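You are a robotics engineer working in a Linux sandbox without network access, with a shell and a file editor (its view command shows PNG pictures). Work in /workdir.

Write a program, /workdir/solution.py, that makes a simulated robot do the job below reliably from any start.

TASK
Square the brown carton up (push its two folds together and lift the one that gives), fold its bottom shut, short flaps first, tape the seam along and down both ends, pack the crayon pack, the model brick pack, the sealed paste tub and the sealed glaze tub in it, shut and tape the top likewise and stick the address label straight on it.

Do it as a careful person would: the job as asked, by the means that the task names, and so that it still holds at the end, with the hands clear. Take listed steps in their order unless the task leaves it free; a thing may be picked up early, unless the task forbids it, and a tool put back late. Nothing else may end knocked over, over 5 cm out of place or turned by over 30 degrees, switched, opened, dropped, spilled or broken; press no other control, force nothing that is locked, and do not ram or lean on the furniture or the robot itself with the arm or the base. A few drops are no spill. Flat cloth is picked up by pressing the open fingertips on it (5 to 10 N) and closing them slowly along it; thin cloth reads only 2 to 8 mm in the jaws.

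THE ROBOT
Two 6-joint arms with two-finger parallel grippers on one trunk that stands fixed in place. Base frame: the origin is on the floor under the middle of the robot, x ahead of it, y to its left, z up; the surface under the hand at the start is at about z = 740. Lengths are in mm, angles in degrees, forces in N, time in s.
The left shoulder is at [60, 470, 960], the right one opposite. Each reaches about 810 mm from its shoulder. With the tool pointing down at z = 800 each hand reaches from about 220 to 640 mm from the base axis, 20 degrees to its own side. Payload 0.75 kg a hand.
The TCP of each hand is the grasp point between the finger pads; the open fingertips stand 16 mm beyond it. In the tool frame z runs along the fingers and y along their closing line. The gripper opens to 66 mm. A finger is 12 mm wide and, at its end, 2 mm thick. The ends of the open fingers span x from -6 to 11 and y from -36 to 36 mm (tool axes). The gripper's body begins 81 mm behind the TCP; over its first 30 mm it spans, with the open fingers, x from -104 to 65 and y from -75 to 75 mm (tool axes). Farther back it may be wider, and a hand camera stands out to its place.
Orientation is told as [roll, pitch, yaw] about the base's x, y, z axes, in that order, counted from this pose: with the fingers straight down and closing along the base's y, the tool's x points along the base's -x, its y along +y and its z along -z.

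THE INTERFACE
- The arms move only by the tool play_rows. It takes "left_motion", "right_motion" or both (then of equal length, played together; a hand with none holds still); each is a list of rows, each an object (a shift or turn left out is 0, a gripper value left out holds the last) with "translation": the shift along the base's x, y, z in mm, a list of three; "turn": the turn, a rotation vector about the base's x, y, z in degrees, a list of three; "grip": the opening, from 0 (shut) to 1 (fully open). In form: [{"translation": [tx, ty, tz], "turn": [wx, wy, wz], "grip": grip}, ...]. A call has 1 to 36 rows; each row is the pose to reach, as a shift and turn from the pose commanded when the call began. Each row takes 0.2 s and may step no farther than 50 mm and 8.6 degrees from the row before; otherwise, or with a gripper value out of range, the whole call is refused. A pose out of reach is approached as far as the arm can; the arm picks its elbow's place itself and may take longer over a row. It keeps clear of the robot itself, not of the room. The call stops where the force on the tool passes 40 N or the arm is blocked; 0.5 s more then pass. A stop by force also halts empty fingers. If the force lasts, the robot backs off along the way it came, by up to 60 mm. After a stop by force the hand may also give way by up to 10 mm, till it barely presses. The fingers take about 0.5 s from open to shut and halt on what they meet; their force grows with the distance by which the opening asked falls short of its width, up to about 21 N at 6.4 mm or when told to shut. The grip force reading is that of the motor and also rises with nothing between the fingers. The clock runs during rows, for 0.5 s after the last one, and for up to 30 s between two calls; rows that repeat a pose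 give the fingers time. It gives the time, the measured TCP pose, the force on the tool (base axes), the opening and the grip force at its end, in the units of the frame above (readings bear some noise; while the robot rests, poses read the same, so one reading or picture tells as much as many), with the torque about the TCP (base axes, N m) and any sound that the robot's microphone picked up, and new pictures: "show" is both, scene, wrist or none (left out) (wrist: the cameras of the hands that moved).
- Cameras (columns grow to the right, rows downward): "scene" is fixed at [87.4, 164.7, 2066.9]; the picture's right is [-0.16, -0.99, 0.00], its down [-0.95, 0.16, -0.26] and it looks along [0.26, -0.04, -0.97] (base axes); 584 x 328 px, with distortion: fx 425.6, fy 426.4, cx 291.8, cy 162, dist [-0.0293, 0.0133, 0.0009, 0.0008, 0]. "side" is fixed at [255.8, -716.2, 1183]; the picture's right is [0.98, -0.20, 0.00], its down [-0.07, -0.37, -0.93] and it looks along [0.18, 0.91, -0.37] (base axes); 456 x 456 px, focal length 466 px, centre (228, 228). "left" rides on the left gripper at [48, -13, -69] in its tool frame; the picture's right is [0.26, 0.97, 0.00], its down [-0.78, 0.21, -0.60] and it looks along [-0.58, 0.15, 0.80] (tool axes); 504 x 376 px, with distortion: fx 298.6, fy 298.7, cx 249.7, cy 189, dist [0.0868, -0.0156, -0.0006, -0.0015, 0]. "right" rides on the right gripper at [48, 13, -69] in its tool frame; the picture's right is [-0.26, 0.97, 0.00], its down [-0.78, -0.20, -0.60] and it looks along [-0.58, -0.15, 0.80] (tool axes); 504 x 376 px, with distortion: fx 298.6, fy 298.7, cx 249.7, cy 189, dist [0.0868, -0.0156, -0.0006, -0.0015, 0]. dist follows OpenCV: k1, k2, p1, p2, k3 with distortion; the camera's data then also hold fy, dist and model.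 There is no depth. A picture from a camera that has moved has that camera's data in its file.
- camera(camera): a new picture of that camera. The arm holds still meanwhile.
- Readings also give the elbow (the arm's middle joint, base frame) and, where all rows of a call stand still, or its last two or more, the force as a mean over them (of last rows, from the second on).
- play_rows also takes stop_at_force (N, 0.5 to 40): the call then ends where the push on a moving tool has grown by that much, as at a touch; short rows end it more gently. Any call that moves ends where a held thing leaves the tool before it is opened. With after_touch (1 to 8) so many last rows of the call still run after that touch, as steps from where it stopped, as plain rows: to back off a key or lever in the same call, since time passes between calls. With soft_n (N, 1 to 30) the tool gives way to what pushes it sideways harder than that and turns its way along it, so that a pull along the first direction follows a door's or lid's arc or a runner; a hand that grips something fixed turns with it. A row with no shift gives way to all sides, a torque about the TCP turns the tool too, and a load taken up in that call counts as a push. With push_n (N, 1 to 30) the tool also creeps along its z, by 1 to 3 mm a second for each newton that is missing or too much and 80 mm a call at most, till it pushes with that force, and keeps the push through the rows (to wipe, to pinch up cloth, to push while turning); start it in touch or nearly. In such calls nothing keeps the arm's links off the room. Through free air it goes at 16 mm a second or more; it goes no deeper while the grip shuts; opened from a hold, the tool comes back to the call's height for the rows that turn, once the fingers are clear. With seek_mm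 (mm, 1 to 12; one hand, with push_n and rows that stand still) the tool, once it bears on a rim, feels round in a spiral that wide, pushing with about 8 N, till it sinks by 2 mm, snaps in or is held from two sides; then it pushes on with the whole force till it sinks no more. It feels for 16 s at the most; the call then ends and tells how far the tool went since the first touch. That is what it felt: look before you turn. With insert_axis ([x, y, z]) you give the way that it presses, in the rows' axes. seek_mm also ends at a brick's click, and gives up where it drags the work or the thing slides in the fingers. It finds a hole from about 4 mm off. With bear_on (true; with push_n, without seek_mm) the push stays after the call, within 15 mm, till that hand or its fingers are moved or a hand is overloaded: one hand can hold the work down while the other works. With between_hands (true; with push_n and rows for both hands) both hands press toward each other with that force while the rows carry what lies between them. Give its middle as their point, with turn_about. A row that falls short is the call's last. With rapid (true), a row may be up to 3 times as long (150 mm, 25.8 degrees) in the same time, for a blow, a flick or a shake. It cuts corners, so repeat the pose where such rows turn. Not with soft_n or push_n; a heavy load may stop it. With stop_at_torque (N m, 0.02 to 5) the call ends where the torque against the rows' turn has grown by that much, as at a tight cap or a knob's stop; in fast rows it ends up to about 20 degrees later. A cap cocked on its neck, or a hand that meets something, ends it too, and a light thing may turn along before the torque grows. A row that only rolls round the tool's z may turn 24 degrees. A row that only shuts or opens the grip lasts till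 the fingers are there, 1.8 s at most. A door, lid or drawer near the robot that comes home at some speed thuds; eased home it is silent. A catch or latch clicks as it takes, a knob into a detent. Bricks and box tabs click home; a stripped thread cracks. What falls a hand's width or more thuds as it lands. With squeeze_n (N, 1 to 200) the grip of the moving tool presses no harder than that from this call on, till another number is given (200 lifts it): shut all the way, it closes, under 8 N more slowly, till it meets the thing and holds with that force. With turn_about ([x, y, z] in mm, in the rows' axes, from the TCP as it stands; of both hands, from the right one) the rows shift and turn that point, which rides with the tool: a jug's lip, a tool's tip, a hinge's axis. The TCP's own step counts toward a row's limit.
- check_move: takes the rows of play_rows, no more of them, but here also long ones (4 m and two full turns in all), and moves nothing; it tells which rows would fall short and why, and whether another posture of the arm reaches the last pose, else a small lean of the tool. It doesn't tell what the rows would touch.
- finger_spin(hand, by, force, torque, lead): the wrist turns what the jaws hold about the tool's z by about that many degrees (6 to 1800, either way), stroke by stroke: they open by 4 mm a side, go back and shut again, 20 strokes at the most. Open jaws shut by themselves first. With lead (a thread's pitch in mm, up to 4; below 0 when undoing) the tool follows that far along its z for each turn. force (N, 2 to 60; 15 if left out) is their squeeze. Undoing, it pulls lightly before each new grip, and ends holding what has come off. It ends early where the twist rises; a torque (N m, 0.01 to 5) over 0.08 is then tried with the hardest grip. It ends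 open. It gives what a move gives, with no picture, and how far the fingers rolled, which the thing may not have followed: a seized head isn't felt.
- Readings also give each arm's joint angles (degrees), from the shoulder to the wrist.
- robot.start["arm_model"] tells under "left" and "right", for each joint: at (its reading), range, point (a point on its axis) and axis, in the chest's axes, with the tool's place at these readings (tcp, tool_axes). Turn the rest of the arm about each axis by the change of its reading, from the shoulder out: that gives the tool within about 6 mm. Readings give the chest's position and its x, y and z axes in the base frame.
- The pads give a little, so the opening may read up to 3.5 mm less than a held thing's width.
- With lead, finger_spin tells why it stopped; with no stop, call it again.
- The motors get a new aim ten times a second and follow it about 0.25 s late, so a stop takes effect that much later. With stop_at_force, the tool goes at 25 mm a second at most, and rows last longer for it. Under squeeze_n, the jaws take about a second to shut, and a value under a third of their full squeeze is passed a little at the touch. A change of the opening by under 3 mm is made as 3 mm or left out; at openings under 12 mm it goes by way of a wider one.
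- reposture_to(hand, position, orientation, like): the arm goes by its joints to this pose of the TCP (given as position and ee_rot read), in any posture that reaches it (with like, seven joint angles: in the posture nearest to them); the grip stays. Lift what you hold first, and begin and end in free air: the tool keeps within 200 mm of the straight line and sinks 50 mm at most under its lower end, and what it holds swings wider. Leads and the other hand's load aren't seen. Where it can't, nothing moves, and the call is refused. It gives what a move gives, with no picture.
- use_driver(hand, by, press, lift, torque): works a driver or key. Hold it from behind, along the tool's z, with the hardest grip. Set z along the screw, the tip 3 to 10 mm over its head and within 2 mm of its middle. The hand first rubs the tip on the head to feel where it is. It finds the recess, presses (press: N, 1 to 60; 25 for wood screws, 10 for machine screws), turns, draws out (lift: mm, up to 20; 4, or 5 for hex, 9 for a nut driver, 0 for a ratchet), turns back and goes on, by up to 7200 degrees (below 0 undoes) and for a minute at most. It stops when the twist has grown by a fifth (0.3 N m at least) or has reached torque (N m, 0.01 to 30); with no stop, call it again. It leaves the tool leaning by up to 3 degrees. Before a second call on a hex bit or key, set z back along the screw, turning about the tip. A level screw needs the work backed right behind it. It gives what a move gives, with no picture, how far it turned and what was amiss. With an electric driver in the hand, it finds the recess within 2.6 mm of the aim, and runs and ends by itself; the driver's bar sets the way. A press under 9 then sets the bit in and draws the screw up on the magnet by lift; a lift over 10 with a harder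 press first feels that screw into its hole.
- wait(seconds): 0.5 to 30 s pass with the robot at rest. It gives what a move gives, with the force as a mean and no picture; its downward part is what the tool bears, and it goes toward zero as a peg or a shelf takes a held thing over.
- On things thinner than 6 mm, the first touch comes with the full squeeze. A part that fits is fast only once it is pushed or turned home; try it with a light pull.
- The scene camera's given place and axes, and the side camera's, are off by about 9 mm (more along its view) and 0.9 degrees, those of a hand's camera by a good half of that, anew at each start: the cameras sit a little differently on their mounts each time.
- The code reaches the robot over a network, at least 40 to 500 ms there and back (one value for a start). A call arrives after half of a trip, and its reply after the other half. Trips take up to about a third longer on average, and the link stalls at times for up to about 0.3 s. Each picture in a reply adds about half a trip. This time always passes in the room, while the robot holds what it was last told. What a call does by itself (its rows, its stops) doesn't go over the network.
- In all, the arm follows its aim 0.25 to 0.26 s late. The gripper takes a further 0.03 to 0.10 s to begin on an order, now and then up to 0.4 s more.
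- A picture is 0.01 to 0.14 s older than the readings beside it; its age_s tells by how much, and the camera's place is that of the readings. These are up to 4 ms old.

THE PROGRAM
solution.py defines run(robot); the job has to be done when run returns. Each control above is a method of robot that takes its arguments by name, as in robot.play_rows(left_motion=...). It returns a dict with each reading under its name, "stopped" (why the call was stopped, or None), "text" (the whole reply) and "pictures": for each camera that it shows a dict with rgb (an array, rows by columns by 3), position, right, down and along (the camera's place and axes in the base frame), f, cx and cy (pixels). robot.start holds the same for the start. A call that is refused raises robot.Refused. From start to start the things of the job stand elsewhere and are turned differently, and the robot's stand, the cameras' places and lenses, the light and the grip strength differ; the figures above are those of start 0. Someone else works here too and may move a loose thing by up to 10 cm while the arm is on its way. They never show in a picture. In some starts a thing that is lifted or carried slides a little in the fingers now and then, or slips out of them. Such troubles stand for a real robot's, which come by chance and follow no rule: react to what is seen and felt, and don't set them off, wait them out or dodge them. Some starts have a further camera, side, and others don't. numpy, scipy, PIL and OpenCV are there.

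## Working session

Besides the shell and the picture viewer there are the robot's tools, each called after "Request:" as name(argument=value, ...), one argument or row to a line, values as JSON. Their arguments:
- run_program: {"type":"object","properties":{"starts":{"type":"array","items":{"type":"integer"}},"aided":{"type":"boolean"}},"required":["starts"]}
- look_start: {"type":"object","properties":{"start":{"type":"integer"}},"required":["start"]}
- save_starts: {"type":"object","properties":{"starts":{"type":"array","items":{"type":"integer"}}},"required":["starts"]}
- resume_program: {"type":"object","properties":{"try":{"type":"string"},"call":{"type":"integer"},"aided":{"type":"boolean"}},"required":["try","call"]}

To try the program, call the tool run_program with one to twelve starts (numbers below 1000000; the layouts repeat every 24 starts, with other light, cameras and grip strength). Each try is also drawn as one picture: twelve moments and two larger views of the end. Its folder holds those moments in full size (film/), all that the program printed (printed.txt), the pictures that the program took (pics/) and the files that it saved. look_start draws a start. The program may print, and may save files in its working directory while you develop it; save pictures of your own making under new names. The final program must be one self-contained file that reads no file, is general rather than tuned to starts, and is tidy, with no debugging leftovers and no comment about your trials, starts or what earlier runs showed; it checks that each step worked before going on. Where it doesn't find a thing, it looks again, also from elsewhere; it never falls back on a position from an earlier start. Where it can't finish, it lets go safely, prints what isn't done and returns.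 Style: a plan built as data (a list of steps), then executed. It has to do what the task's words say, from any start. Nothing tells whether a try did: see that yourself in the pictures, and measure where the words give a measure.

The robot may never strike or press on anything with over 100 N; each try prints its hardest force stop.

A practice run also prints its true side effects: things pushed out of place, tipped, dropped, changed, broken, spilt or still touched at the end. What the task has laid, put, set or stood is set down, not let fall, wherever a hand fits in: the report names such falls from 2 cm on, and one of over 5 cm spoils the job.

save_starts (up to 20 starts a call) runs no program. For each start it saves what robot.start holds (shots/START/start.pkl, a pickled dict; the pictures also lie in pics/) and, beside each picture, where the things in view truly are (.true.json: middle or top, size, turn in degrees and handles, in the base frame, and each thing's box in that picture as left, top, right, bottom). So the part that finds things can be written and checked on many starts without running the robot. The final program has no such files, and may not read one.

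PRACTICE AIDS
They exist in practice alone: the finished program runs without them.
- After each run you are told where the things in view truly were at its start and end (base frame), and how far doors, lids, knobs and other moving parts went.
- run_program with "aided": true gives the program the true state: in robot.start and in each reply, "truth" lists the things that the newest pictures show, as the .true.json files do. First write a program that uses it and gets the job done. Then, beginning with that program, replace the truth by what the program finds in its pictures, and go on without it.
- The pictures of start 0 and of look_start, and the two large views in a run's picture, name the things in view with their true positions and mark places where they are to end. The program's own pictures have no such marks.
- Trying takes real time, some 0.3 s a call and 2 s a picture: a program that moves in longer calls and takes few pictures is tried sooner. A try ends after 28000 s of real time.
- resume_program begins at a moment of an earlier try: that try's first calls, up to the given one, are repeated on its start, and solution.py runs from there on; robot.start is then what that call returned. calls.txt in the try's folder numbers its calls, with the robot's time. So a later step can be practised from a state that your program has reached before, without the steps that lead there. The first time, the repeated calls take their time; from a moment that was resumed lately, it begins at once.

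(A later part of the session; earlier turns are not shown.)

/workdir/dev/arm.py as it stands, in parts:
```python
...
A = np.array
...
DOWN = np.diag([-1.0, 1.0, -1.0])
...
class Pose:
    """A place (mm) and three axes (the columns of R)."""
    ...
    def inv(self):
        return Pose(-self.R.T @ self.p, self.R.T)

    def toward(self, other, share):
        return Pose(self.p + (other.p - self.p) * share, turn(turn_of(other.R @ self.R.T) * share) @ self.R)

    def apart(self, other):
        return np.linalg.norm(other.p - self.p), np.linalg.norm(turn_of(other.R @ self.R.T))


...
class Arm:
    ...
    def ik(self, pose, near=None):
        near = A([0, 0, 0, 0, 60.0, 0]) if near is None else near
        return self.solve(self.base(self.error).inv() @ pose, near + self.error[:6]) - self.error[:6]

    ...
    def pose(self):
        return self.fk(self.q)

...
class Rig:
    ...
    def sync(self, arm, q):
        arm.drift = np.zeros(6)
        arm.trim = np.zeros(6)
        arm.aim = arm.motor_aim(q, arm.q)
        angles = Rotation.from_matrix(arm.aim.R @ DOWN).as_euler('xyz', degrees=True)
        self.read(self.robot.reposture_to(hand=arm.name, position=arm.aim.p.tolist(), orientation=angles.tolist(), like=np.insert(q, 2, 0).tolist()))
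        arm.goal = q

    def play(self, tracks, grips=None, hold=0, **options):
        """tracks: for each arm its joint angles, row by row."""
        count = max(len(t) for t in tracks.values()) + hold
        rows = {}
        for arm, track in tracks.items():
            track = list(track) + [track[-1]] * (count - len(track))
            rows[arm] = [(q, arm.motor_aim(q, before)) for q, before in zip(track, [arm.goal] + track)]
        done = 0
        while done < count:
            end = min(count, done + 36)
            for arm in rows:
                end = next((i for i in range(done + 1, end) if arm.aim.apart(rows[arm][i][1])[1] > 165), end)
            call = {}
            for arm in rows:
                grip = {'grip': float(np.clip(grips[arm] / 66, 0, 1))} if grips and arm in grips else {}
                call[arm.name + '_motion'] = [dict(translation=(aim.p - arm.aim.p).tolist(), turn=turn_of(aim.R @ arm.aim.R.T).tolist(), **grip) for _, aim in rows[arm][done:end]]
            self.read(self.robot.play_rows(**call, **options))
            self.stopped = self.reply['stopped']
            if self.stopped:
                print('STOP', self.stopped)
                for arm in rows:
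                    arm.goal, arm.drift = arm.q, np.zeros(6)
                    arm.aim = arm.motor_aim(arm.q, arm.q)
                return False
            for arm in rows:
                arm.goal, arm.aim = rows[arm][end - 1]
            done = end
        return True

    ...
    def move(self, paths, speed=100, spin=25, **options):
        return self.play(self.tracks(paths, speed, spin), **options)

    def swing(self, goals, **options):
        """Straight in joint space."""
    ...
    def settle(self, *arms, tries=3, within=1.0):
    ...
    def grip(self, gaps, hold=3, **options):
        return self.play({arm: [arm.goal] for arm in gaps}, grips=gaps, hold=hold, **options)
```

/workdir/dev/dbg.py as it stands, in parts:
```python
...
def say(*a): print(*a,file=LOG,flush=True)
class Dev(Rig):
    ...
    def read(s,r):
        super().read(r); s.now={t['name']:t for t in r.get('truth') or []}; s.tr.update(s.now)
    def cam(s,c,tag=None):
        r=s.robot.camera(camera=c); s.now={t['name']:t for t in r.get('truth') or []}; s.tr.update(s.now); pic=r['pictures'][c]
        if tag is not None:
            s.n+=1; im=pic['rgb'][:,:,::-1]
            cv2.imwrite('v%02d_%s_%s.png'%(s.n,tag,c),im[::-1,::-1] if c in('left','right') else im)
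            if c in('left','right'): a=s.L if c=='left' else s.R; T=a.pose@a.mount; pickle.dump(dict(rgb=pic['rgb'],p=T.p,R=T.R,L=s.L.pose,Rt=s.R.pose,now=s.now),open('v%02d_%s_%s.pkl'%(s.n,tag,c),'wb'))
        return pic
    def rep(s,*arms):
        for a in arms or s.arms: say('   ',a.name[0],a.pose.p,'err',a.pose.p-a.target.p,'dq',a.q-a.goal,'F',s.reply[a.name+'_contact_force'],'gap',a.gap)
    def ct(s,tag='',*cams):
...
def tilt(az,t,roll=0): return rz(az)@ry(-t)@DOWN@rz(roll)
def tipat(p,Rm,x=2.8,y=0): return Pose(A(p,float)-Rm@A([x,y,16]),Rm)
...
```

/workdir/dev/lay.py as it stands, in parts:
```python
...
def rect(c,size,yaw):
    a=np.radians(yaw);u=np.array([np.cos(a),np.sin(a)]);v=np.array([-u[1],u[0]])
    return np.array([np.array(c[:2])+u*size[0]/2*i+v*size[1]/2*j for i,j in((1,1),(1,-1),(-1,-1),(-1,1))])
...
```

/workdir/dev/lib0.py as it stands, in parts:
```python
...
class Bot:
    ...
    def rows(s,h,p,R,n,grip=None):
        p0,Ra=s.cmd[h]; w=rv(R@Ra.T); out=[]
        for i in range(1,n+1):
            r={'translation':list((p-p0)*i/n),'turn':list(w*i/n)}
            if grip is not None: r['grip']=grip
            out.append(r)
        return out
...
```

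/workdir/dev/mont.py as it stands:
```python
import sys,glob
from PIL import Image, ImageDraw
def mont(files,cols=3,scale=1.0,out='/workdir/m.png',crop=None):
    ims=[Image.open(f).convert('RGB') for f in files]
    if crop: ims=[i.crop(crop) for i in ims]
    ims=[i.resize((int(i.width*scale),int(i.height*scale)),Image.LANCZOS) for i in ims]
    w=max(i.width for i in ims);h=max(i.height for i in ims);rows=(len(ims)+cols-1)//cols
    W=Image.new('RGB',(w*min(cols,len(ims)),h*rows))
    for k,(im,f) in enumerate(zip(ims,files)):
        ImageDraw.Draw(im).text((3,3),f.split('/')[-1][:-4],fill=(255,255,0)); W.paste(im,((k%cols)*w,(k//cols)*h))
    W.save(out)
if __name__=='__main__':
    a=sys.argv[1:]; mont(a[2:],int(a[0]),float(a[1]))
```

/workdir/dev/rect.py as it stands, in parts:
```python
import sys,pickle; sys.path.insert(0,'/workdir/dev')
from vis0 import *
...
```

View /workdir/m.png

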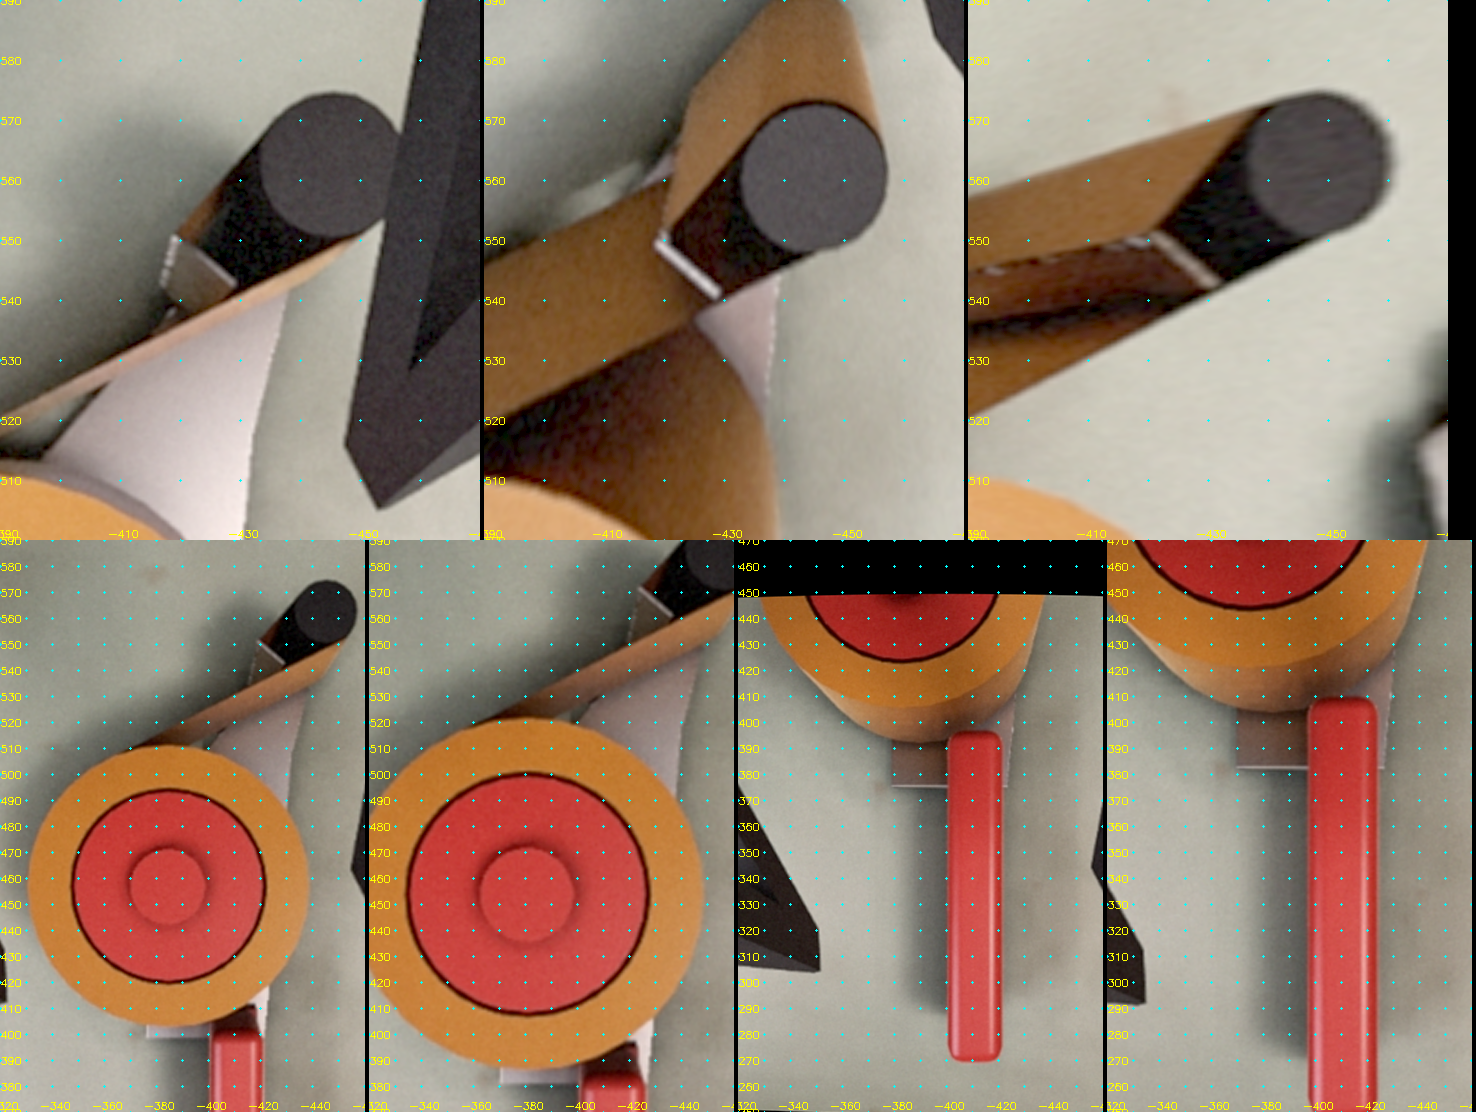

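```bash
cd /workdir
cat > solution.py <<'E'
import sys; sys.path.insert(0,'/workdir/dev')
from dbg import *
def run(robot):
    b=Dev(robot); L,R=b.arms
    g=tipat([378,-412,744],DOWN)
    b.sync(R,R.ik(g+[0,0,120])); b.move({R:g},speed=60); b.settle(R); b.rep(R)
    b.grip({R:0},hold=5); b.rep(R); b.ct('grip','right','side'); say(b.reply['right_grip_force'])
    for z in(10,30,80):
        b.move({R:g+[0,0,z]},speed=25,hold=3); b.rep(R); say(b.reply['right_ft_torque']); b.ct('up%d'%z,'right','side')
    b.read(robot.wait(seconds=10)); b.rep(R); say(b.reply['right_ft_torque']); b.ct('wait','right','side')
E
```

```text
(no output)
```

Request:
run_program(
  starts=[22],
  aided=true,
)

```text
start 22: the program ran to its end; ended at 29 s after 20 calls; force stops 0; side effects: tape gun is still touched; picture: runs/015_start22/film.png
truly, at the start (base frame, mm): crayon pack middle [305.0, 290.0, 758.0], turned -90.0 degrees; brown carton inside top [350.0, -10.0, 818.0], turned -90.0 degrees; model brick pack middle [395.0, 200.0, 765.0], turned -90.0 degrees; sealed paste tub middle [395.0, 310.0, 768.0], turned -90.0 degrees; sealed glaze tub middle [305.0, 182.0, 767.0], turned -90.0 degrees; address label middle [529.0, 245.0, 815.0], turned -90.0 degrees; label feeder middle [555.0, 245.0, 777.0], turned -90.0 degrees; brown carton left bottom flap middle [310.0, 25.0, 748.0], turned to 0.0 degrees (shut 90.0, open 0.0); brown carton front bottom flap middle [306.0, -10.0, 742.0], turned to 0.0 degrees (shut 90.0, open 0.0); brown carton left wall middle [395.0, 25.0, 748.0], turned to 2.0 degrees (shut 90.0, open 0.0); order parts board middle [350.0, 250.0, 744.0], turned -90.0 degrees; brown carton back wall middle [395.0, -160.0, 751.0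], turned to 178.0 degrees (shut 90.0, open 0.0); brown carton back bottom flap middle [306.0, -160.0, 751.0], turned to 0.0 degrees (shut 90.0, open 0.0); brown carton left top flap middle [480.0, 25.0, 748.0], turned to 0.0 degrees (shut 90.0, open 0.0); brown carton front top flap middle [484.0, -10.0, 742.0], turned to 0.0 degrees (shut 90.0, open 0.0); brown carton right bottom flap middle [310.0, -195.0, 744.0], turned to -0.0 degrees (shut 90.0, open 0.0)
truly, at the end (base frame, mm): crayon pack middle [305.0, 290.0, 758.0], turned -90.0 degrees; brown carton inside top [350.0, -10.0, 818.0], turned -90.0 degrees; model brick pack middle [395.0, 200.0, 765.0], turned -90.0 degrees; sealed paste tub middle [395.0, 310.0, 768.0], turned -90.0 degrees; sealed glaze tub middle [305.0, 182.0, 767.0], turned -90.0 degrees; address label middle [529.0, 245.0, 815.0], turned -90.0 degrees; red tape gun middle [426.0, -396.0, 847.0], turned 0.0 degrees; brown carton right top flap middle [480.0, -195.0, 744.0], turned to -0.0 degrees (shut 90.0, open 0.0); folded t-shirt middle [420.0, -663.0, 771.0], turned -89.0 degrees; folded t-shirt middle [429.0, -658.0, 750.0], turned -91.0 degrees; brown carton back wall middle [395.0, -160.0, 751.0], turned to 178.0 degrees (shut 90.0, open 0.0); brown carton back bottom flap middle [306.0, -160.0, 751.0], turned to 0.0 degrees (shut 90.0, open 0.0); label feeder middle [555.0, 245.0, 777.0], turned -90.0 degrees; order parts board middle [350.0, 250.0, 744.0], turned -90.0 degrees; brown carton back top flap middle [484.0, -160.0, 751.0], turned to 0.0 degrees (shut 90.0, open 0.0); brown carton left wall middle [395.0, 25.0, 748.0], turned to 2.0 degrees (shut 90.0, open 0.0)
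truly, parts that move: brown carton left bottom flap turns from 90 (shut) to 0 (open) degrees: 0 at the start, 0 to 0 on the way, 0 at the end; brown carton front bottom flap turns from 90 (shut) to 0 (open) degrees: 0 at the start, 0 to 0 on the way, 0 at the end; brown carton left wall turns from 90 (shut) to 0 (open) degrees: 2 at the start, 2 to 2 on the way, 2 at the end; brown carton back wall turns from 90 (shut) to 0 (open) degrees: 178 at the start, 178 to 178 on the way, 178 at the end; brown carton back bottom flap turns from 90 (shut) to 0 (open) degrees: 0 at the start, 0 to 0 on the way, 0 at the end; brown carton left top flap turns from 90 (shut) to 0 (open) degrees: 0 at the start, 0 to 0 on the way, 0 at the end; brown carton front top flap turns from 90 (shut) to 0 (open) degrees: 0 at the start, 0 to 0 on the way, 0 at the end; brown carton right bottom flap turns from 90 (shut) to 0 (open) degrees: -0 at the start, -0 to -0 on the way, -0 at the end
```

```bash
cd /workdir; D=$(ls -d runs/*start22|tail -1); cat $D/log.txt | sed 's/ [a-z]*=[0-9-]*//g'; python3 dev/mont.py 4 0.8 $D/v0[12789]*.png $D/v10*.png
```

```text
    r [ 379.2 -412.   759.3] err [-1.6  0.  -0.7] dq [ 0.2  0.1  0.1 -0.4  0.1  0.8] F [-5.7, -0.4, 0.7] gap 66.0
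    r [ 379.5 -412.   759.4] err [-1.3  0.  -0.6] dq [ 0.2  0.1  0.  -0.4  0.2  0.5] F [-0.7, 0.8, 2.9] gap 21.9
grip in[350, -10, 818] y-90.0 t gun[421.0, -395.0, 769.0] y0.0 t0
31.6
    r [ 378.1 -412.5  768.3] err [-2.7 -0.5 -1.7] dq [ 0.2  0.3 -0.  -0.5  0.5  0.6] F [1.3, 0.3, -13.7] gap 21.9
[0.02, -0.01, -0.09]
up10 in[350, -10, 818] y-90.0 t gun[420.0, -395.0, 776.0] y0.0 t2
    r [ 381.8 -412.2  789.4] err [ 1.  -0.2 -0.6] dq [ 0.   0.3 -0.3 -0.2  0.2  0.3] F [1.4, 1.0, -12.4] gap 21.9
[-0.07, -0.02, -0.01]
up30 in[350, -10, 818] y-90.0 t gun[424.0, -395.0, 797.0] y0.0 t3
    r [ 381.6 -413.6  839.9] err [ 0.8 -1.6 -0.1] dq [ 0.   0.1 -0.2 -0.7  0.1  1.2] F [1.6, -0.1, -12.5] gap 21.9
[0.02, 0.0, -0.08]
up80 in[350, -10, 818] y-90.0 t gun[424.0, -397.0, 847.0] y0.0 t4
    r [ 383.1 -413.   842.3] err [ 2.3 -1.   2.3] dq [ 0.  -0.1 -0.5 -0.6  0.4  0.8] F [3.2, 1.2, -9.4] gap 21.9
[-0.11, 0.09, -0.01]
wait in[350, -10, 818] y-90.0 t gun[426.0, -396.0, 847.0] y0.0 t7
```

View /workdir/m.png

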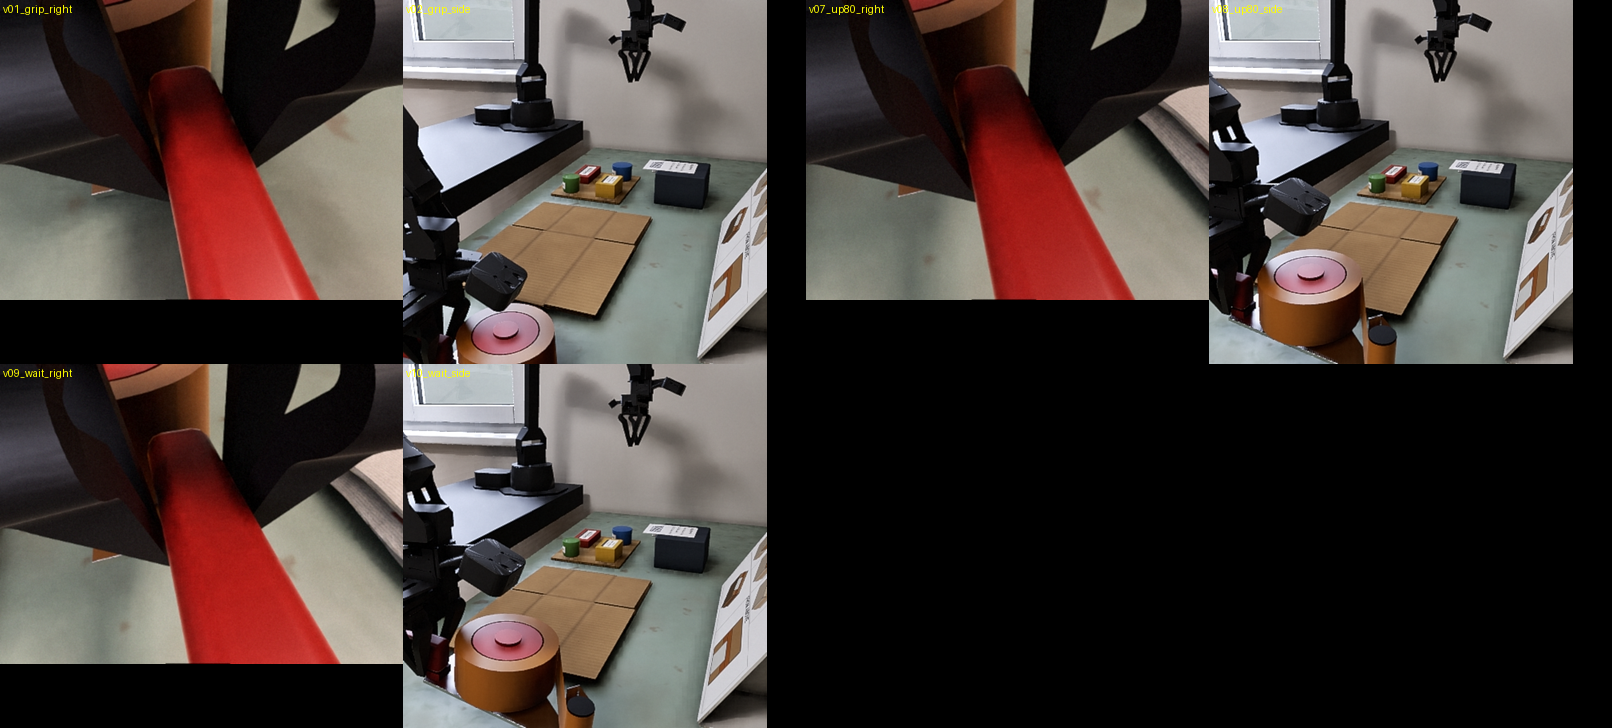

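```bash
cd /workdir; cat >> dev/dbg.py <<'E'
def gunpose(p,az,lean):
    t=A([np.cos(np.radians(az)),np.sin(np.radians(az)),0]); c,s=np.cos(np.radians(lean)),np.sin(np.radians(lean))
    a=-Z*c-t*s; b=-t*c+Z*s
    return Pose(p,np.column_stack([a,b,np.cross(a,b)]))
E
mkdir -p tmp; cd tmp; cat > t1.py <<'E'
import sys; sys.path.insert(0,'/workdir/dev')
from dbg import *
R=Arm('right'); G0=Pose([562.5,-445.5,769])
for roll in(0,180):
  for t in(0,30):
    g=tipat([378,-412,744],tilt(0,t,roll)); H=G0.inv()@g
    for az in(90,120,150,180,210,-120,-45):
        d=A([np.cos(np.radians(az)),np.sin(np.radians(az)),0]); c=A([450,-60,844.]); o=[]
        for p,lean in((c-d*122-Z*45,10),(c-d*110+Z*12,10),(c+Z*12,35),(c+d*122-Z*45,58)):
            try: q=R.ik(gunpose(p,az,lean)@H); o.append(str(q.round().astype(int)))
            except Unreachable: o.append('--')
        print(roll,t,az,*o)
E
python3 t1.py
```

```text
0 0 90 [  55   21  121 -119   69  -43] [  56   14  117 -114   65  -54] [  68   43   69  -99   69 -101] --
0 0 120 [  36   21  120 -172   51  -15] [  38   14  117 -168   42  -19] [  64   26  101 -132   48  -72] [  80   57   62 -112   56 -112]
0 0 150 [ 25  33  98 132  52  24] [ 26  26  98 129  46  31] [ 51  17 116 167  44 -26] [  79   34  113 -157   59  -70]
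0 0 180 [23 54 57 99 68 58] [24 46 59 97 67 63] [ 35  20 112 115  65   8] [ 59  23 141 148  76 -50]
0 0 210 -- -- [26 32 89 88 93 23] [ 24  25 134  84  92 -38]
0 0 -120 -- -- [ 26  55  47  82 124  41] [ 12  40  99  50 119 -28]
0 0 -45 -- -- -- --
0 30 90 [ 53  12 108 -75  51 -85] [ 54   9 100 -67  55 -98] -- --
0 30 120 [ 38  13 107 -88  12 -96] [  40    8  101  -52   17 -132] [  68   28   78  -72   53 -126] --
0 30 150 [28 24 89 69 24 88] [ 30  20  85  52  27 107] [ 61  11 105  89 -17  60] [  89   34   97 -101   54 -112]
0 30 180 [27 45 52 60 58 89] [27 41 49 56 62 96] [ 44   5 113  93  25  36] [ 81  10 142  22 -48 108]
0 30 210 -- -- [ 30  14 100  73  65  34] [ 29   3 154 107  66 -39]
0 30 -120 -- -- [ 24  33  70  62 100  32] [  4  22 119  57  95 -29]
0 30 -45 -- -- -- --
180 0 90 [ 55  20 121  62 -69 -44] [  56   14  116 -113   65  125] [ 68  43  68 -98  69  78] --
180 0 120 [ 36  21 120   8 -50 -15] [ 38  13 117  12 -41 -19] [ 64  26 100  49 -48 -73] [  80   58   60 -111   56   67]
180 0 150 [ 25  32  98 -48 -51  25] [ 26  25  98 -52 -46  31] [ 52  16 116 -12 -43 -26] [ 80  34 113  24 -59 -71]
180 0 180 [  23   53   57   98   68 -122] [  24   46   59   97   67 -117] [ 35  19 112 -65 -64   8] [ 60  22 141 -31 -76 -50]
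180 0 210 -- -- [ 26  31  90 -92 -93  24] [ 24  24 136  84  92 142]
180 0 -120 -- -- [  25   54   48   82  124 -139] [ 12  39 100  50 119 152]
180 0 -45 -- -- -- --
180 30 90 [ 53  12 107 -74  51  94] [ 54   9  99 -66  55  81] -- --
180 30 120 [ 38  13 106 -84  12  79] [ 40   9 100 -50  18  45] [ 68  29  76 -71  54  52] --
180 30 150 [ 29  24  88  67  24 -90] [ 30  20  84  51  28 -71] [ 61  11 104 -88  18  57] [  90   34   96 -100   54   67]
180 30 180 [ 27  45  51  59  59 -90] [ 27  41  48  55  62 -83] [ 45   5 112 -89 -24  38] [ 82   9 142  24 -48 -73]
180 30 210 -- -- [  30   13  101   73   65 -145] [ 30   2 155 -72 -66 -38]
180 30 -120 -- -- [  24   32   71   62  100 -148] [  4  21 120  57  96 151]
180 30 -45 -- -- -- --
```

```bash
cd /workdir; cat > solution.py <<'E'
import sys; sys.path.insert(0,'/workdir/dev')
from dbg import *
def run(robot):
    b=Dev(robot); L,R=b.arms
    G0=Pose([562.5,-445.5,769]); g=tipat([378,-412,744],DOWN); H=G0.inv()@g
    def gun(tag):
        b.cam('side',tag); t=b.now.get('red tape gun'); G=R.pose@H.inv()
        if t: say(tag,'centre err',A(t['centre'])-G(A([421,-395,769])-G0.p),'handle err',A(t['handles'][0])-G(A([327,-412,769])-G0.p),'roller',G.p,t['yaw'],t['tilt'])
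        b.rep(R); say('     tq',b.reply['right_ft_torque'],[k for k in b.now if 'tape' in k],b.now.get('brown carton inside',{}).get('top'), b.reply['text'][-200:] if 'sound' in b.reply['text'] or 'hear' in b.reply['text'] else '')
    b.sync(R,R.ik(g+[0,0,120])); b.sync(L,L.ik(tipat([380,30,900],tilt(-80,35))))
    b.move({R:g,L:tipat([380,30,746],tilt(-80,35),7)},speed=60); b.settle(R)
    b.grip({R:0},hold=4); R.load=(.3,H.inv()([-115,50,0]))
    b.move({R:g+[0,0,200]},speed=200)
    q=R.ik(gunpose([500,-160,850],180,20)@H,A([0,0,0,100,60,50])); say(q)
    b.swing({R:q}); gun('air'); b.cam('left','air')
    b.move({R:gunpose([500,-160,775],180,20)@H},speed=50); gun('near')
    b.move({R:gunpose([500,-160,760],180,20)@H},speed=15); gun('press'); b.cam('left','press')
    for x in(480,450,400,350):
        b.move({R:gunpose([x,-160,760],180,20)@H},speed=25); gun('x%d'%x)
    b.cam('left','end')
    b.move({R:gunpose([340,-160,790],180,20)@H},speed=25); gun('up'); b.cam('left','up')
    b.move({R:gunpose([340,-160,850],180,20)@H},speed=25); gun('up2'); b.cam('left','up2')
    say(b.reply['text'])
E
```

```text
(no output)
```

Request:
run_program(
  starts=[22],
  aided=true,
)

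```text
start 22: the program crashed; ended at 12 s after 8 calls; force stops 0; side effects: carton left bottom is still touched; tape gun is still touched; picture: runs/016_start22/film.png
truly, at the start (base frame, mm): crayon pack middle [305.0, 290.0, 758.0], turned -90.0 degrees; brown carton inside top [350.0, -10.0, 818.0], turned -90.0 degrees; model brick pack middle [395.0, 200.0, 765.0], turned -90.0 degrees; sealed paste tub middle [395.0, 310.0, 768.0], turned -90.0 degrees; sealed glaze tub middle [305.0, 182.0, 767.0], turned -90.0 degrees; address label middle [529.0, 245.0, 815.0], turned -90.0 degrees; label feeder middle [555.0, 245.0, 777.0], turned -90.0 degrees; brown carton left bottom flap middle [310.0, 25.0, 748.0], turned to 0.0 degrees (shut 90.0, open 0.0); brown carton front bottom flap middle [306.0, -10.0, 742.0], turned to 0.0 degrees (shut 90.0, open 0.0); brown carton left wall middle [395.0, 25.0, 748.0], turned to 2.0 degrees (shut 90.0, open 0.0); order parts board middle [350.0, 250.0, 744.0], turned -90.0 degrees; brown carton back wall middle [395.0, -160.0, 751.0], turned to 178.0 degrees (shut 90.0, open 0.0); brown carton back bottom flap middle [306.0, -160.0, 751.0], turned to 0.0 degrees (shut 90.0, open 0.0); brown carton left top flap middle [480.0, 25.0, 748.0], turned to 0.0 degrees (shut 90.0, open 0.0); brown carton front top flap middle [484.0, -10.0, 742.0], turned to 0.0 degrees (shut 90.0, open 0.0); brown carton right bottom flap middle [310.0, -195.0, 744.0], turned to -0.0 degrees (shut 90.0, open 0.0)
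truly, at the end (base frame, mm): crayon pack middle [305.0, 290.0, 758.0], turned -90.0 degrees; brown carton inside top [352.0, -12.0, 818.0], turned -90.0 degrees; model brick pack middle [395.0, 200.0, 765.0], turned -90.0 degrees; sealed paste tub middle [395.0, 310.0, 768.0], turned -90.0 degrees; sealed glaze tub middle [305.0, 182.0, 767.0], turned -90.0 degrees; address label middle [529.0, 245.0, 815.0], turned -90.0 degrees; brown carton left wall middle [396.0, 23.0, 748.0], turned to 2.0 degrees (shut 90.0, open 0.0); red tape gun middle [423.0, -394.0, 769.0], turned 0.0 degrees; brown carton left bottom flap middle [311.0, 23.0, 748.0], turned to 0.0 degrees (shut 90.0, open 0.0); brown carton front bottom flap middle [308.0, -12.0, 742.0], turned to 0.0 degrees (shut 90.0, open 0.0); brown carton left top flap middle [481.0, 23.0, 748.0], turned to 0.0 degrees (shut 90.0, open 0.0); brown carton front top flap middle [485.0, -12.0, 742.0], turned to -0.0 degrees (shut 90.0, open 0.0); brown carton back wall middle [396.0, -162.0, 751.0], turned to 178.0 degrees (shut 90.0, open 0.0); brown carton back bottom flap middle [307.0, -162.0, 751.0], turned to 0.0 degrees (shut 90.0, open 0.0); brown carton right wall middle [396.0, -197.0, 744.0], turned to 2.0 degrees (shut 90.0, open 0.0); order parts board middle [350.0, 250.0, 744.0], turned -90.0 degrees
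truly, parts that move: brown carton left bottom flap turns from 90 (shut) to 0 (open) degrees: 0 at the start, 0 to 0 on the way, 0 at the end; brown carton front bottom flap turns from 90 (shut) to 0 (open) degrees: 0 at the start, 0 to 0 on the way, 0 at the end; brown carton left wall turns from 90 (shut) to 0 (open) degrees: 2 at the start, 2 to 2 on the way, 2 at the end; brown carton back wall turns from 90 (shut) to 0 (open) degrees: 178 at the start, 178 to 178 on the way, 178 at the end; brown carton back bottom flap turns from 90 (shut) to 0 (open) degrees: 0 at the start, 0 to 0 on the way, 0 at the end; brown carton left top flap turns from 90 (shut) to 0 (open) degrees: 0 at the start, 0 to 0 on the way, 0 at the end; brown carton front top flap turns from 90 (shut) to 0 (open) degrees: 0 at the start, 0 to 0 on the way, -0 at the end; brown carton right bottom flap turns from 90 (shut) to 0 (open) degrees: -0 at the start, -0 to -0 on the way, -0 at the end
Traceback (most recent call last):
  File "solution.py", line 13, in run
    b.move({R:g+[0,0,200]},speed=200)
    ~~~~~~^^^^^^^^^^^^^^^^^^^^^^^^^^^
  File "/workdir/dev/arm.py", line 241, in move
    return self.play(self.tracks(paths, speed, spin), **options)
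           ~~~~~~~~~^^^^^^^^^^^^^^^^^^^^^^^^^^^^^^^^^^^^^^^^^^^^
  File "/workdir/dev/arm.py", line 211, in play
    self.read(self.robot.play_rows(**call, **options))
              ~~~~~~~~~~~~~~~~~~~~^^^^^^^^^^^^^^^^^^^
Refused: row 1 steps farther than a row can; nothing moved
```

```bash
cd /workdir; D=$(ls -d runs/*start22|tail -1); cat $D/log.txt | cut -c1-250|head -40; python3 dev/mont.py 5 0.75 $D/v*.png
```

```text
Traceback (most recent call last):
  File "/workdir/dev/mont.py", line 13, in <module>
    a=sys.argv[1:]; mont(a[2:],int(a[0]),float(a[1]))
                    ~~~~^^^^^^^^^^^^^^^^^^^^^^^^^^^^^
  File "/workdir/dev/mont.py", line 4, in mont
    ims=[Image.open(f).convert('RGB') for f in files]
         ~~~~~~~~~~^^^
FileNotFoundError: [Errno 2] No such file or directory: 'runs/016_start22/v*.png'
```

View /workdir/m.png

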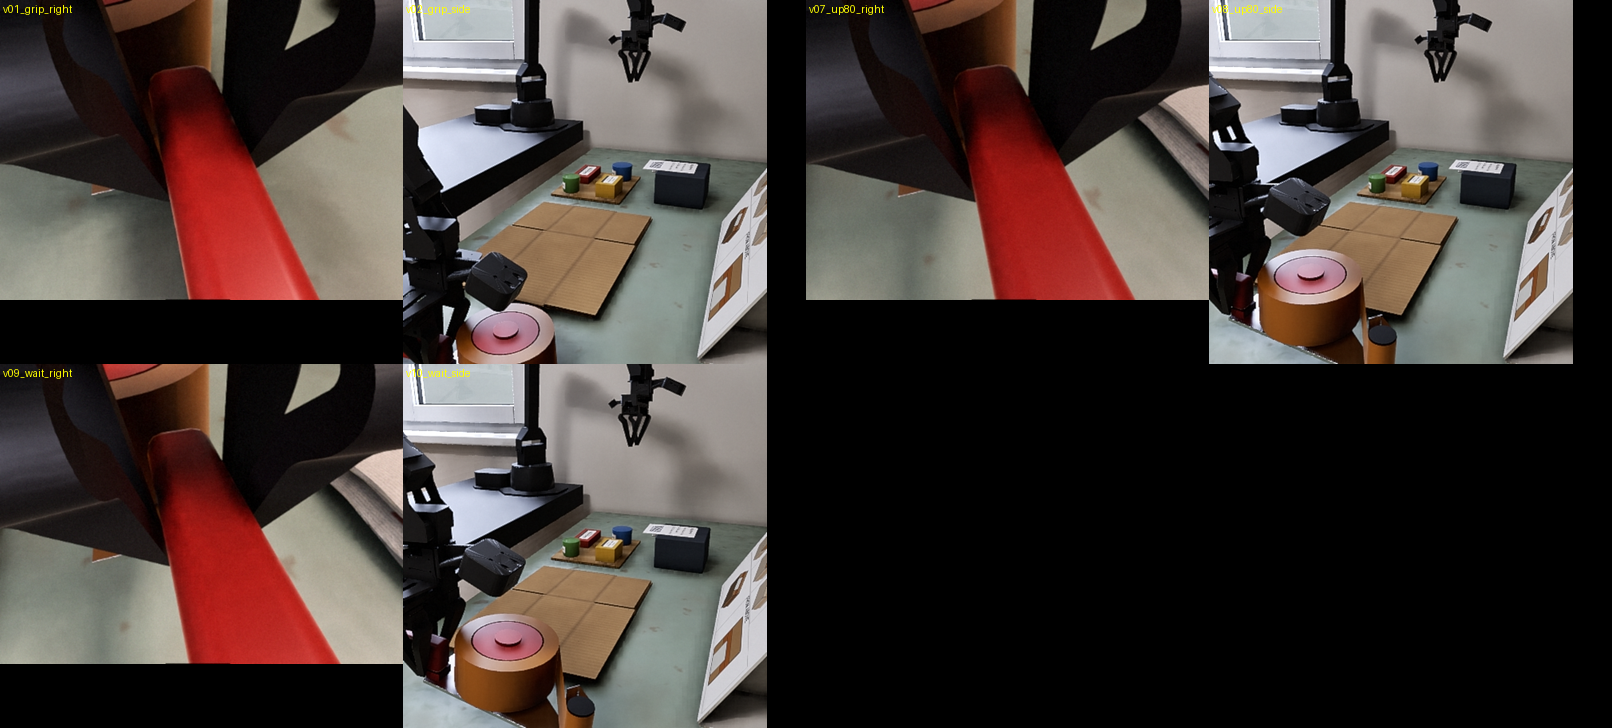

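```bash
cd /workdir; python3 - <<'E'
s=open('dev/arm.py').read()
old="""        done = 0
        while done < count:"""
new="""        for i in reversed(range(count)):
            before = {arm: rows[arm][i - 1] if i else (arm.goal, arm.aim) for arm in rows}
            parts = int(max(max(A(before[arm][1].apart(rows[arm][i][1])) / [48, 8.3]) for arm in rows)) + 1
            for arm, (q0, aim0) in before.items():
                q, aim = rows[arm][i]
                rows[arm][i:i] = [(q0 + (q - q0) * k / parts, aim0.toward(aim, k / parts)) for k in range(1, parts)]
            count += parts - 1
        done = 0
        while done < count:"""
assert old in s; open('dev/arm.py','w').write(s.replace(old,new))
E
```

```text
(no output)
```

Request:
run_program(
  starts=[22],
  aided=true,
)

```text
start 22: the program ran to its end; ended at 38 s after 31 calls; force stops 0; side effects: carton left bottom is still touched; tape gun is still touched; picture: runs/017_start22/film.png
truly, at the start (base frame, mm): crayon pack middle [305.0, 290.0, 758.0], turned -90.0 degrees; brown carton inside top [350.0, -10.0, 818.0], turned -90.0 degrees; model brick pack middle [395.0, 200.0, 765.0], turned -90.0 degrees; sealed paste tub middle [395.0, 310.0, 768.0], turned -90.0 degrees; sealed glaze tub middle [305.0, 182.0, 767.0], turned -90.0 degrees; address label middle [529.0, 245.0, 815.0], turned -90.0 degrees; label feeder middle [555.0, 245.0, 777.0], turned -90.0 degrees; brown carton left bottom flap middle [310.0, 25.0, 748.0], turned to 0.0 degrees (shut 90.0, open 0.0); brown carton front bottom flap middle [306.0, -10.0, 742.0], turned to 0.0 degrees (shut 90.0, open 0.0); brown carton left wall middle [395.0, 25.0, 748.0], turned to 2.0 degrees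 (shut 90.0, open 0.0); order parts board middle [350.0, 250.0, 744.0], turned -90.0 degrees; brown carton back wall middle [395.0, -160.0, 751.0], turned to 178.0 degrees (shut 90.0, open 0.0); brown carton back bottom flap middle [306.0, -160.0, 751.0], turned to 0.0 degrees (shut 90.0, open 0.0); brown carton left top flap middle [480.0, 25.0, 748.0], turned to 0.0 degrees (shut 90.0, open 0.0); brown carton front top flap middle [484.0, -10.0, 742.0], turned to 0.0 degrees (shut 90.0, open 0.0); brown carton right bottom flap middle [310.0, -195.0, 744.0], turned to -0.0 degrees (shut 90.0, open 0.0)
truly, at the end (base frame, mm): crayon pack middle [305.0, 290.0, 758.0], turned -90.0 degrees; brown carton inside top [353.0, -13.0, 818.0], turned -90.0 degrees; model brick pack middle [395.0, 200.0, 765.0], turned -90.0 degrees; sealed paste tub middle [395.0, 310.0, 768.0], turned -90.0 degrees; sealed glaze tub middle [305.0, 182.0, 767.0], turned -90.0 degrees; address label middle [529.0, 245.0, 815.0], turned -90.0 degrees; brown carton left wall middle [397.0, 22.0, 748.0], turned to 2.0 degrees (shut 90.0, open 0.0); red tape gun middle [341.0, -154.0, 999.0], turned 16.0 degrees; brown carton left bottom flap middle [312.0, 22.0, 748.0], turned to 0.1 degrees (shut 90.0, open 0.0); brown carton front bottom flap middle [308.0, -13.0, 742.0], turned to 0.1 degrees (shut 90.0, open 0.0); brown carton left top flap middle [482.0, 22.0, 748.0], turned to 0.0 degrees (shut 90.0, open 0.0); brown carton front top flap middle [486.0, -13.0, 742.0], turned to 0.0 degrees (shut 90.0, open 0.0); brown carton back wall middle [397.0, -163.0, 751.0], turned to 178.0 degrees (shut 90.0, open 0.0); brown carton back bottom flap middle [308.0, -163.0, 751.0], turned to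 0.0 degrees (shut 90.0, open 0.0); brown carton back top flap middle [486.0, -163.0, 751.0], turned to 0.5 degrees (shut 90.0, open 0.0); order parts board middle [350.0, 250.0, 744.0], turned -90.0 degrees
truly, parts that move: brown carton left bottom flap turns from 90 (shut) to 0 (open) degrees: 0 at the start, 0 to 0.1 on the way, 0.1 at the end; brown carton front bottom flap turns from 90 (shut) to 0 (open) degrees: 0 at the start, 0 to 0.1 on the way, 0.1 at the end; brown carton left wall turns from 90 (shut) to 0 (open) degrees: 2 at the start, 2 to 2 on the way, 2 at the end; brown carton back wall turns from 90 (shut) to 0 (open) degrees: 178 at the start, 178 to 178 on the way, 178 at the end; brown carton back bottom flap turns from 90 (shut) to 0 (open) degrees: 0 at the start, 0 to 0 on the way, 0 at the end; brown carton left top flap turns from 90 (shut) to 0 (open) degrees: 0 at the start, 0 to 0 on the way, 0 at the end; brown carton front top flap turns from 90 (shut) to 0 (open) degrees: 0 at the start, 0 to 0 on the way, 0 at the end; brown carton right bottom flap turns from 90 (shut) to 0 (open) degrees: -0 at the start, -0 to -0 on the way, -0 at the end
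```

```bash
cd /workdir; D=$(ls -d runs/*start22|tail -1); cat $D/log.txt | cut -c1-250|head -40; rm m.png; python3 dev/mont.py 5 0.75 $D/v*.png
```

```text
[ 14.8  24.6 100.9 103.1  76.8  36.3]
air centre err [ 1.5  5.9 -1.8] handle err [ 0.7 -4.2 -2.3] roller [ 501.6 -160.   852.6] 16.0 95
    r [ 470.7 -150.9 1034.8] err [1.4 0.1 2.6] dq [-0.  -0.1 -0.5 -0.2 -0.1  0.5] F [-5.8, -2.2, -2.0] gap 21.6
     tq [-0.1, 0.12, 0.1] ['red tape gun'] [352.0, -13.0, 818.0] 
near centre err [ 1.4  5.3 -1.7] handle err [ 0.7 -4.9 -2.7] roller [ 499.  -159.7  777.4] 16.0 95
    r [ 470.2 -150.2  959.9] err [0.9 0.8 2.7] dq [ 0.1 -0.3 -0.3 -0.2 -0.3  1.2] F [-0.1, -0.5, 0.3] gap 21.6
     tq [0.03, 0.17, 0.23] ['red tape gun'] [352.0, -13.0, 818.0] 
press centre err [ 1.4  5.7 -1.8] handle err [ 0.8 -4.1 -3.1] roller [ 503.  -158.6  766.5] 16.0 95
    r [ 471.7 -149.8  948.7] err [2.4 1.2 6.5] dq [ 0.  -0.5 -0.7 -0.2 -0.2  1. ] F [-6.4, -3.4, 2.1] gap 21.6
     tq [-0.17, 0.14, 0.09] ['red tape gun'] [352.0, -13.0, 818.0] 
x480 centre err [ 1.5  4.7 -1.4] handle err [ 0.5 -4.3 -2.9] roller [ 487.8 -159.8  766.3] 15.0 95
    r [ 453.2 -151.6  947.8] err [ 3.8 -0.6  5.6] dq [-0.2 -0.4 -0.4  0.4 -0.2 -0.6] F [9.8, 2.4, -7.7] gap 21.6
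     tq [-0.3, -0.03, -0.1] ['red tape gun'] [352.0, -13.0, 818.0] 
x450 centre err [ 1.1  5.  -1.7] handle err [ 0.7 -4.3 -2.7] roller [ 460.5 -157.   766.6] 16.0 95
    r [ 424.3 -150.2  947.8] err [5.  0.8 5.6] dq [-0.  -0.1 -0.9  0.6  0.2 -1. ] F [8.8, 2.9, -6.2] gap 21.6
     tq [-0.27, -0.11, -0.04] ['red tape gun'] [352.0, -13.0, 818.0] 
x400 centre err [ 1.5  4.2 -2. ] handle err [ 1.  -5.3 -3. ] roller [ 409.9 -157.6  766.8] 16.0 95
    r [ 374.  -150.3  948.1] err [4.6 0.7 5.9] dq [-0.1 -0.4 -0.6  0.6  0.  -0.9] F [7.0, 2.7, -6.3] gap 21.6
     tq [-0.14, -0.07, 0.05] ['red tape gun'] [352.0, -13.0, 818.0] 
x350 centre err [ 1.   5.2 -1.9] handle err [ 0.9 -5.  -3.7] roller [ 360.1 -156.8  766.8] 16.0 96
    r [ 323.3 -150.4  948. ] err [4.  0.6 5.8] dq [-0.1 -0.3 -0.5  0.7  0.4 -1.3] F [6.3, 2.5, -6.2] gap 21.6
     tq [-0.29, -0.08, 0.01] ['red tape gun'] [352.0, -13.0, 818.0] 
up centre err [ 1.   4.6 -2.2] handle err [ 0.8 -4.9 -3. ] roller [ 341.3 -159.9  790. ] 15.0 95
    r [ 311.5 -150.3  972.3] err [2.1 0.7 0.1] dq [ 0.1  0.  -0.2  0.3 -0.4  0.4] F [7.7, 3.3, -12.8] gap 21.6
     tq [0.28, 0.13, 0.06] ['red tape gun'] [353.0, -13.0, 818.0] 
up2 centre err [ 0.8  4.8 -1.8] handle err [ 0.3 -5.3 -2.7] roller [ 340.1 -159.2  850.5] 16.0 95
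    r [ 310.7 -149.8 1032.9] err [1.4 1.2 0.7] dq [ 0.1  0.1 -0.5 -0.2 -0.3  0.8] F [1.4, -0.2, -12.8] gap 21.6
     tq [0.3, 0.17, 0.08] ['red tape gun'] [353.0, -13.0, 818.0] 
time: 38.0
left_position: [376.1, 28.4, 765.3]
left_ee_rot: [-1.0, -33.6, -84.3]
left_contact_force: [-2.2, 2.8, 4.9]
left_ft_torque: [0.04, 0.15, -0.11]
left_finger_gap: 66.0
left_grip_force: 0.0
left_joint angles: [47.0, 41.3, 0.0, 94.3, 51.7, 26.4, -81.2]
left_elbow: [225.9, 291.9, 1146.0]
right_position: [325.0, -159.0, 1041.2]
right_ee_rot: [96.7, 74.3, 2.5]
right_contact_force: [1.4, -0.2, -12.8]
```

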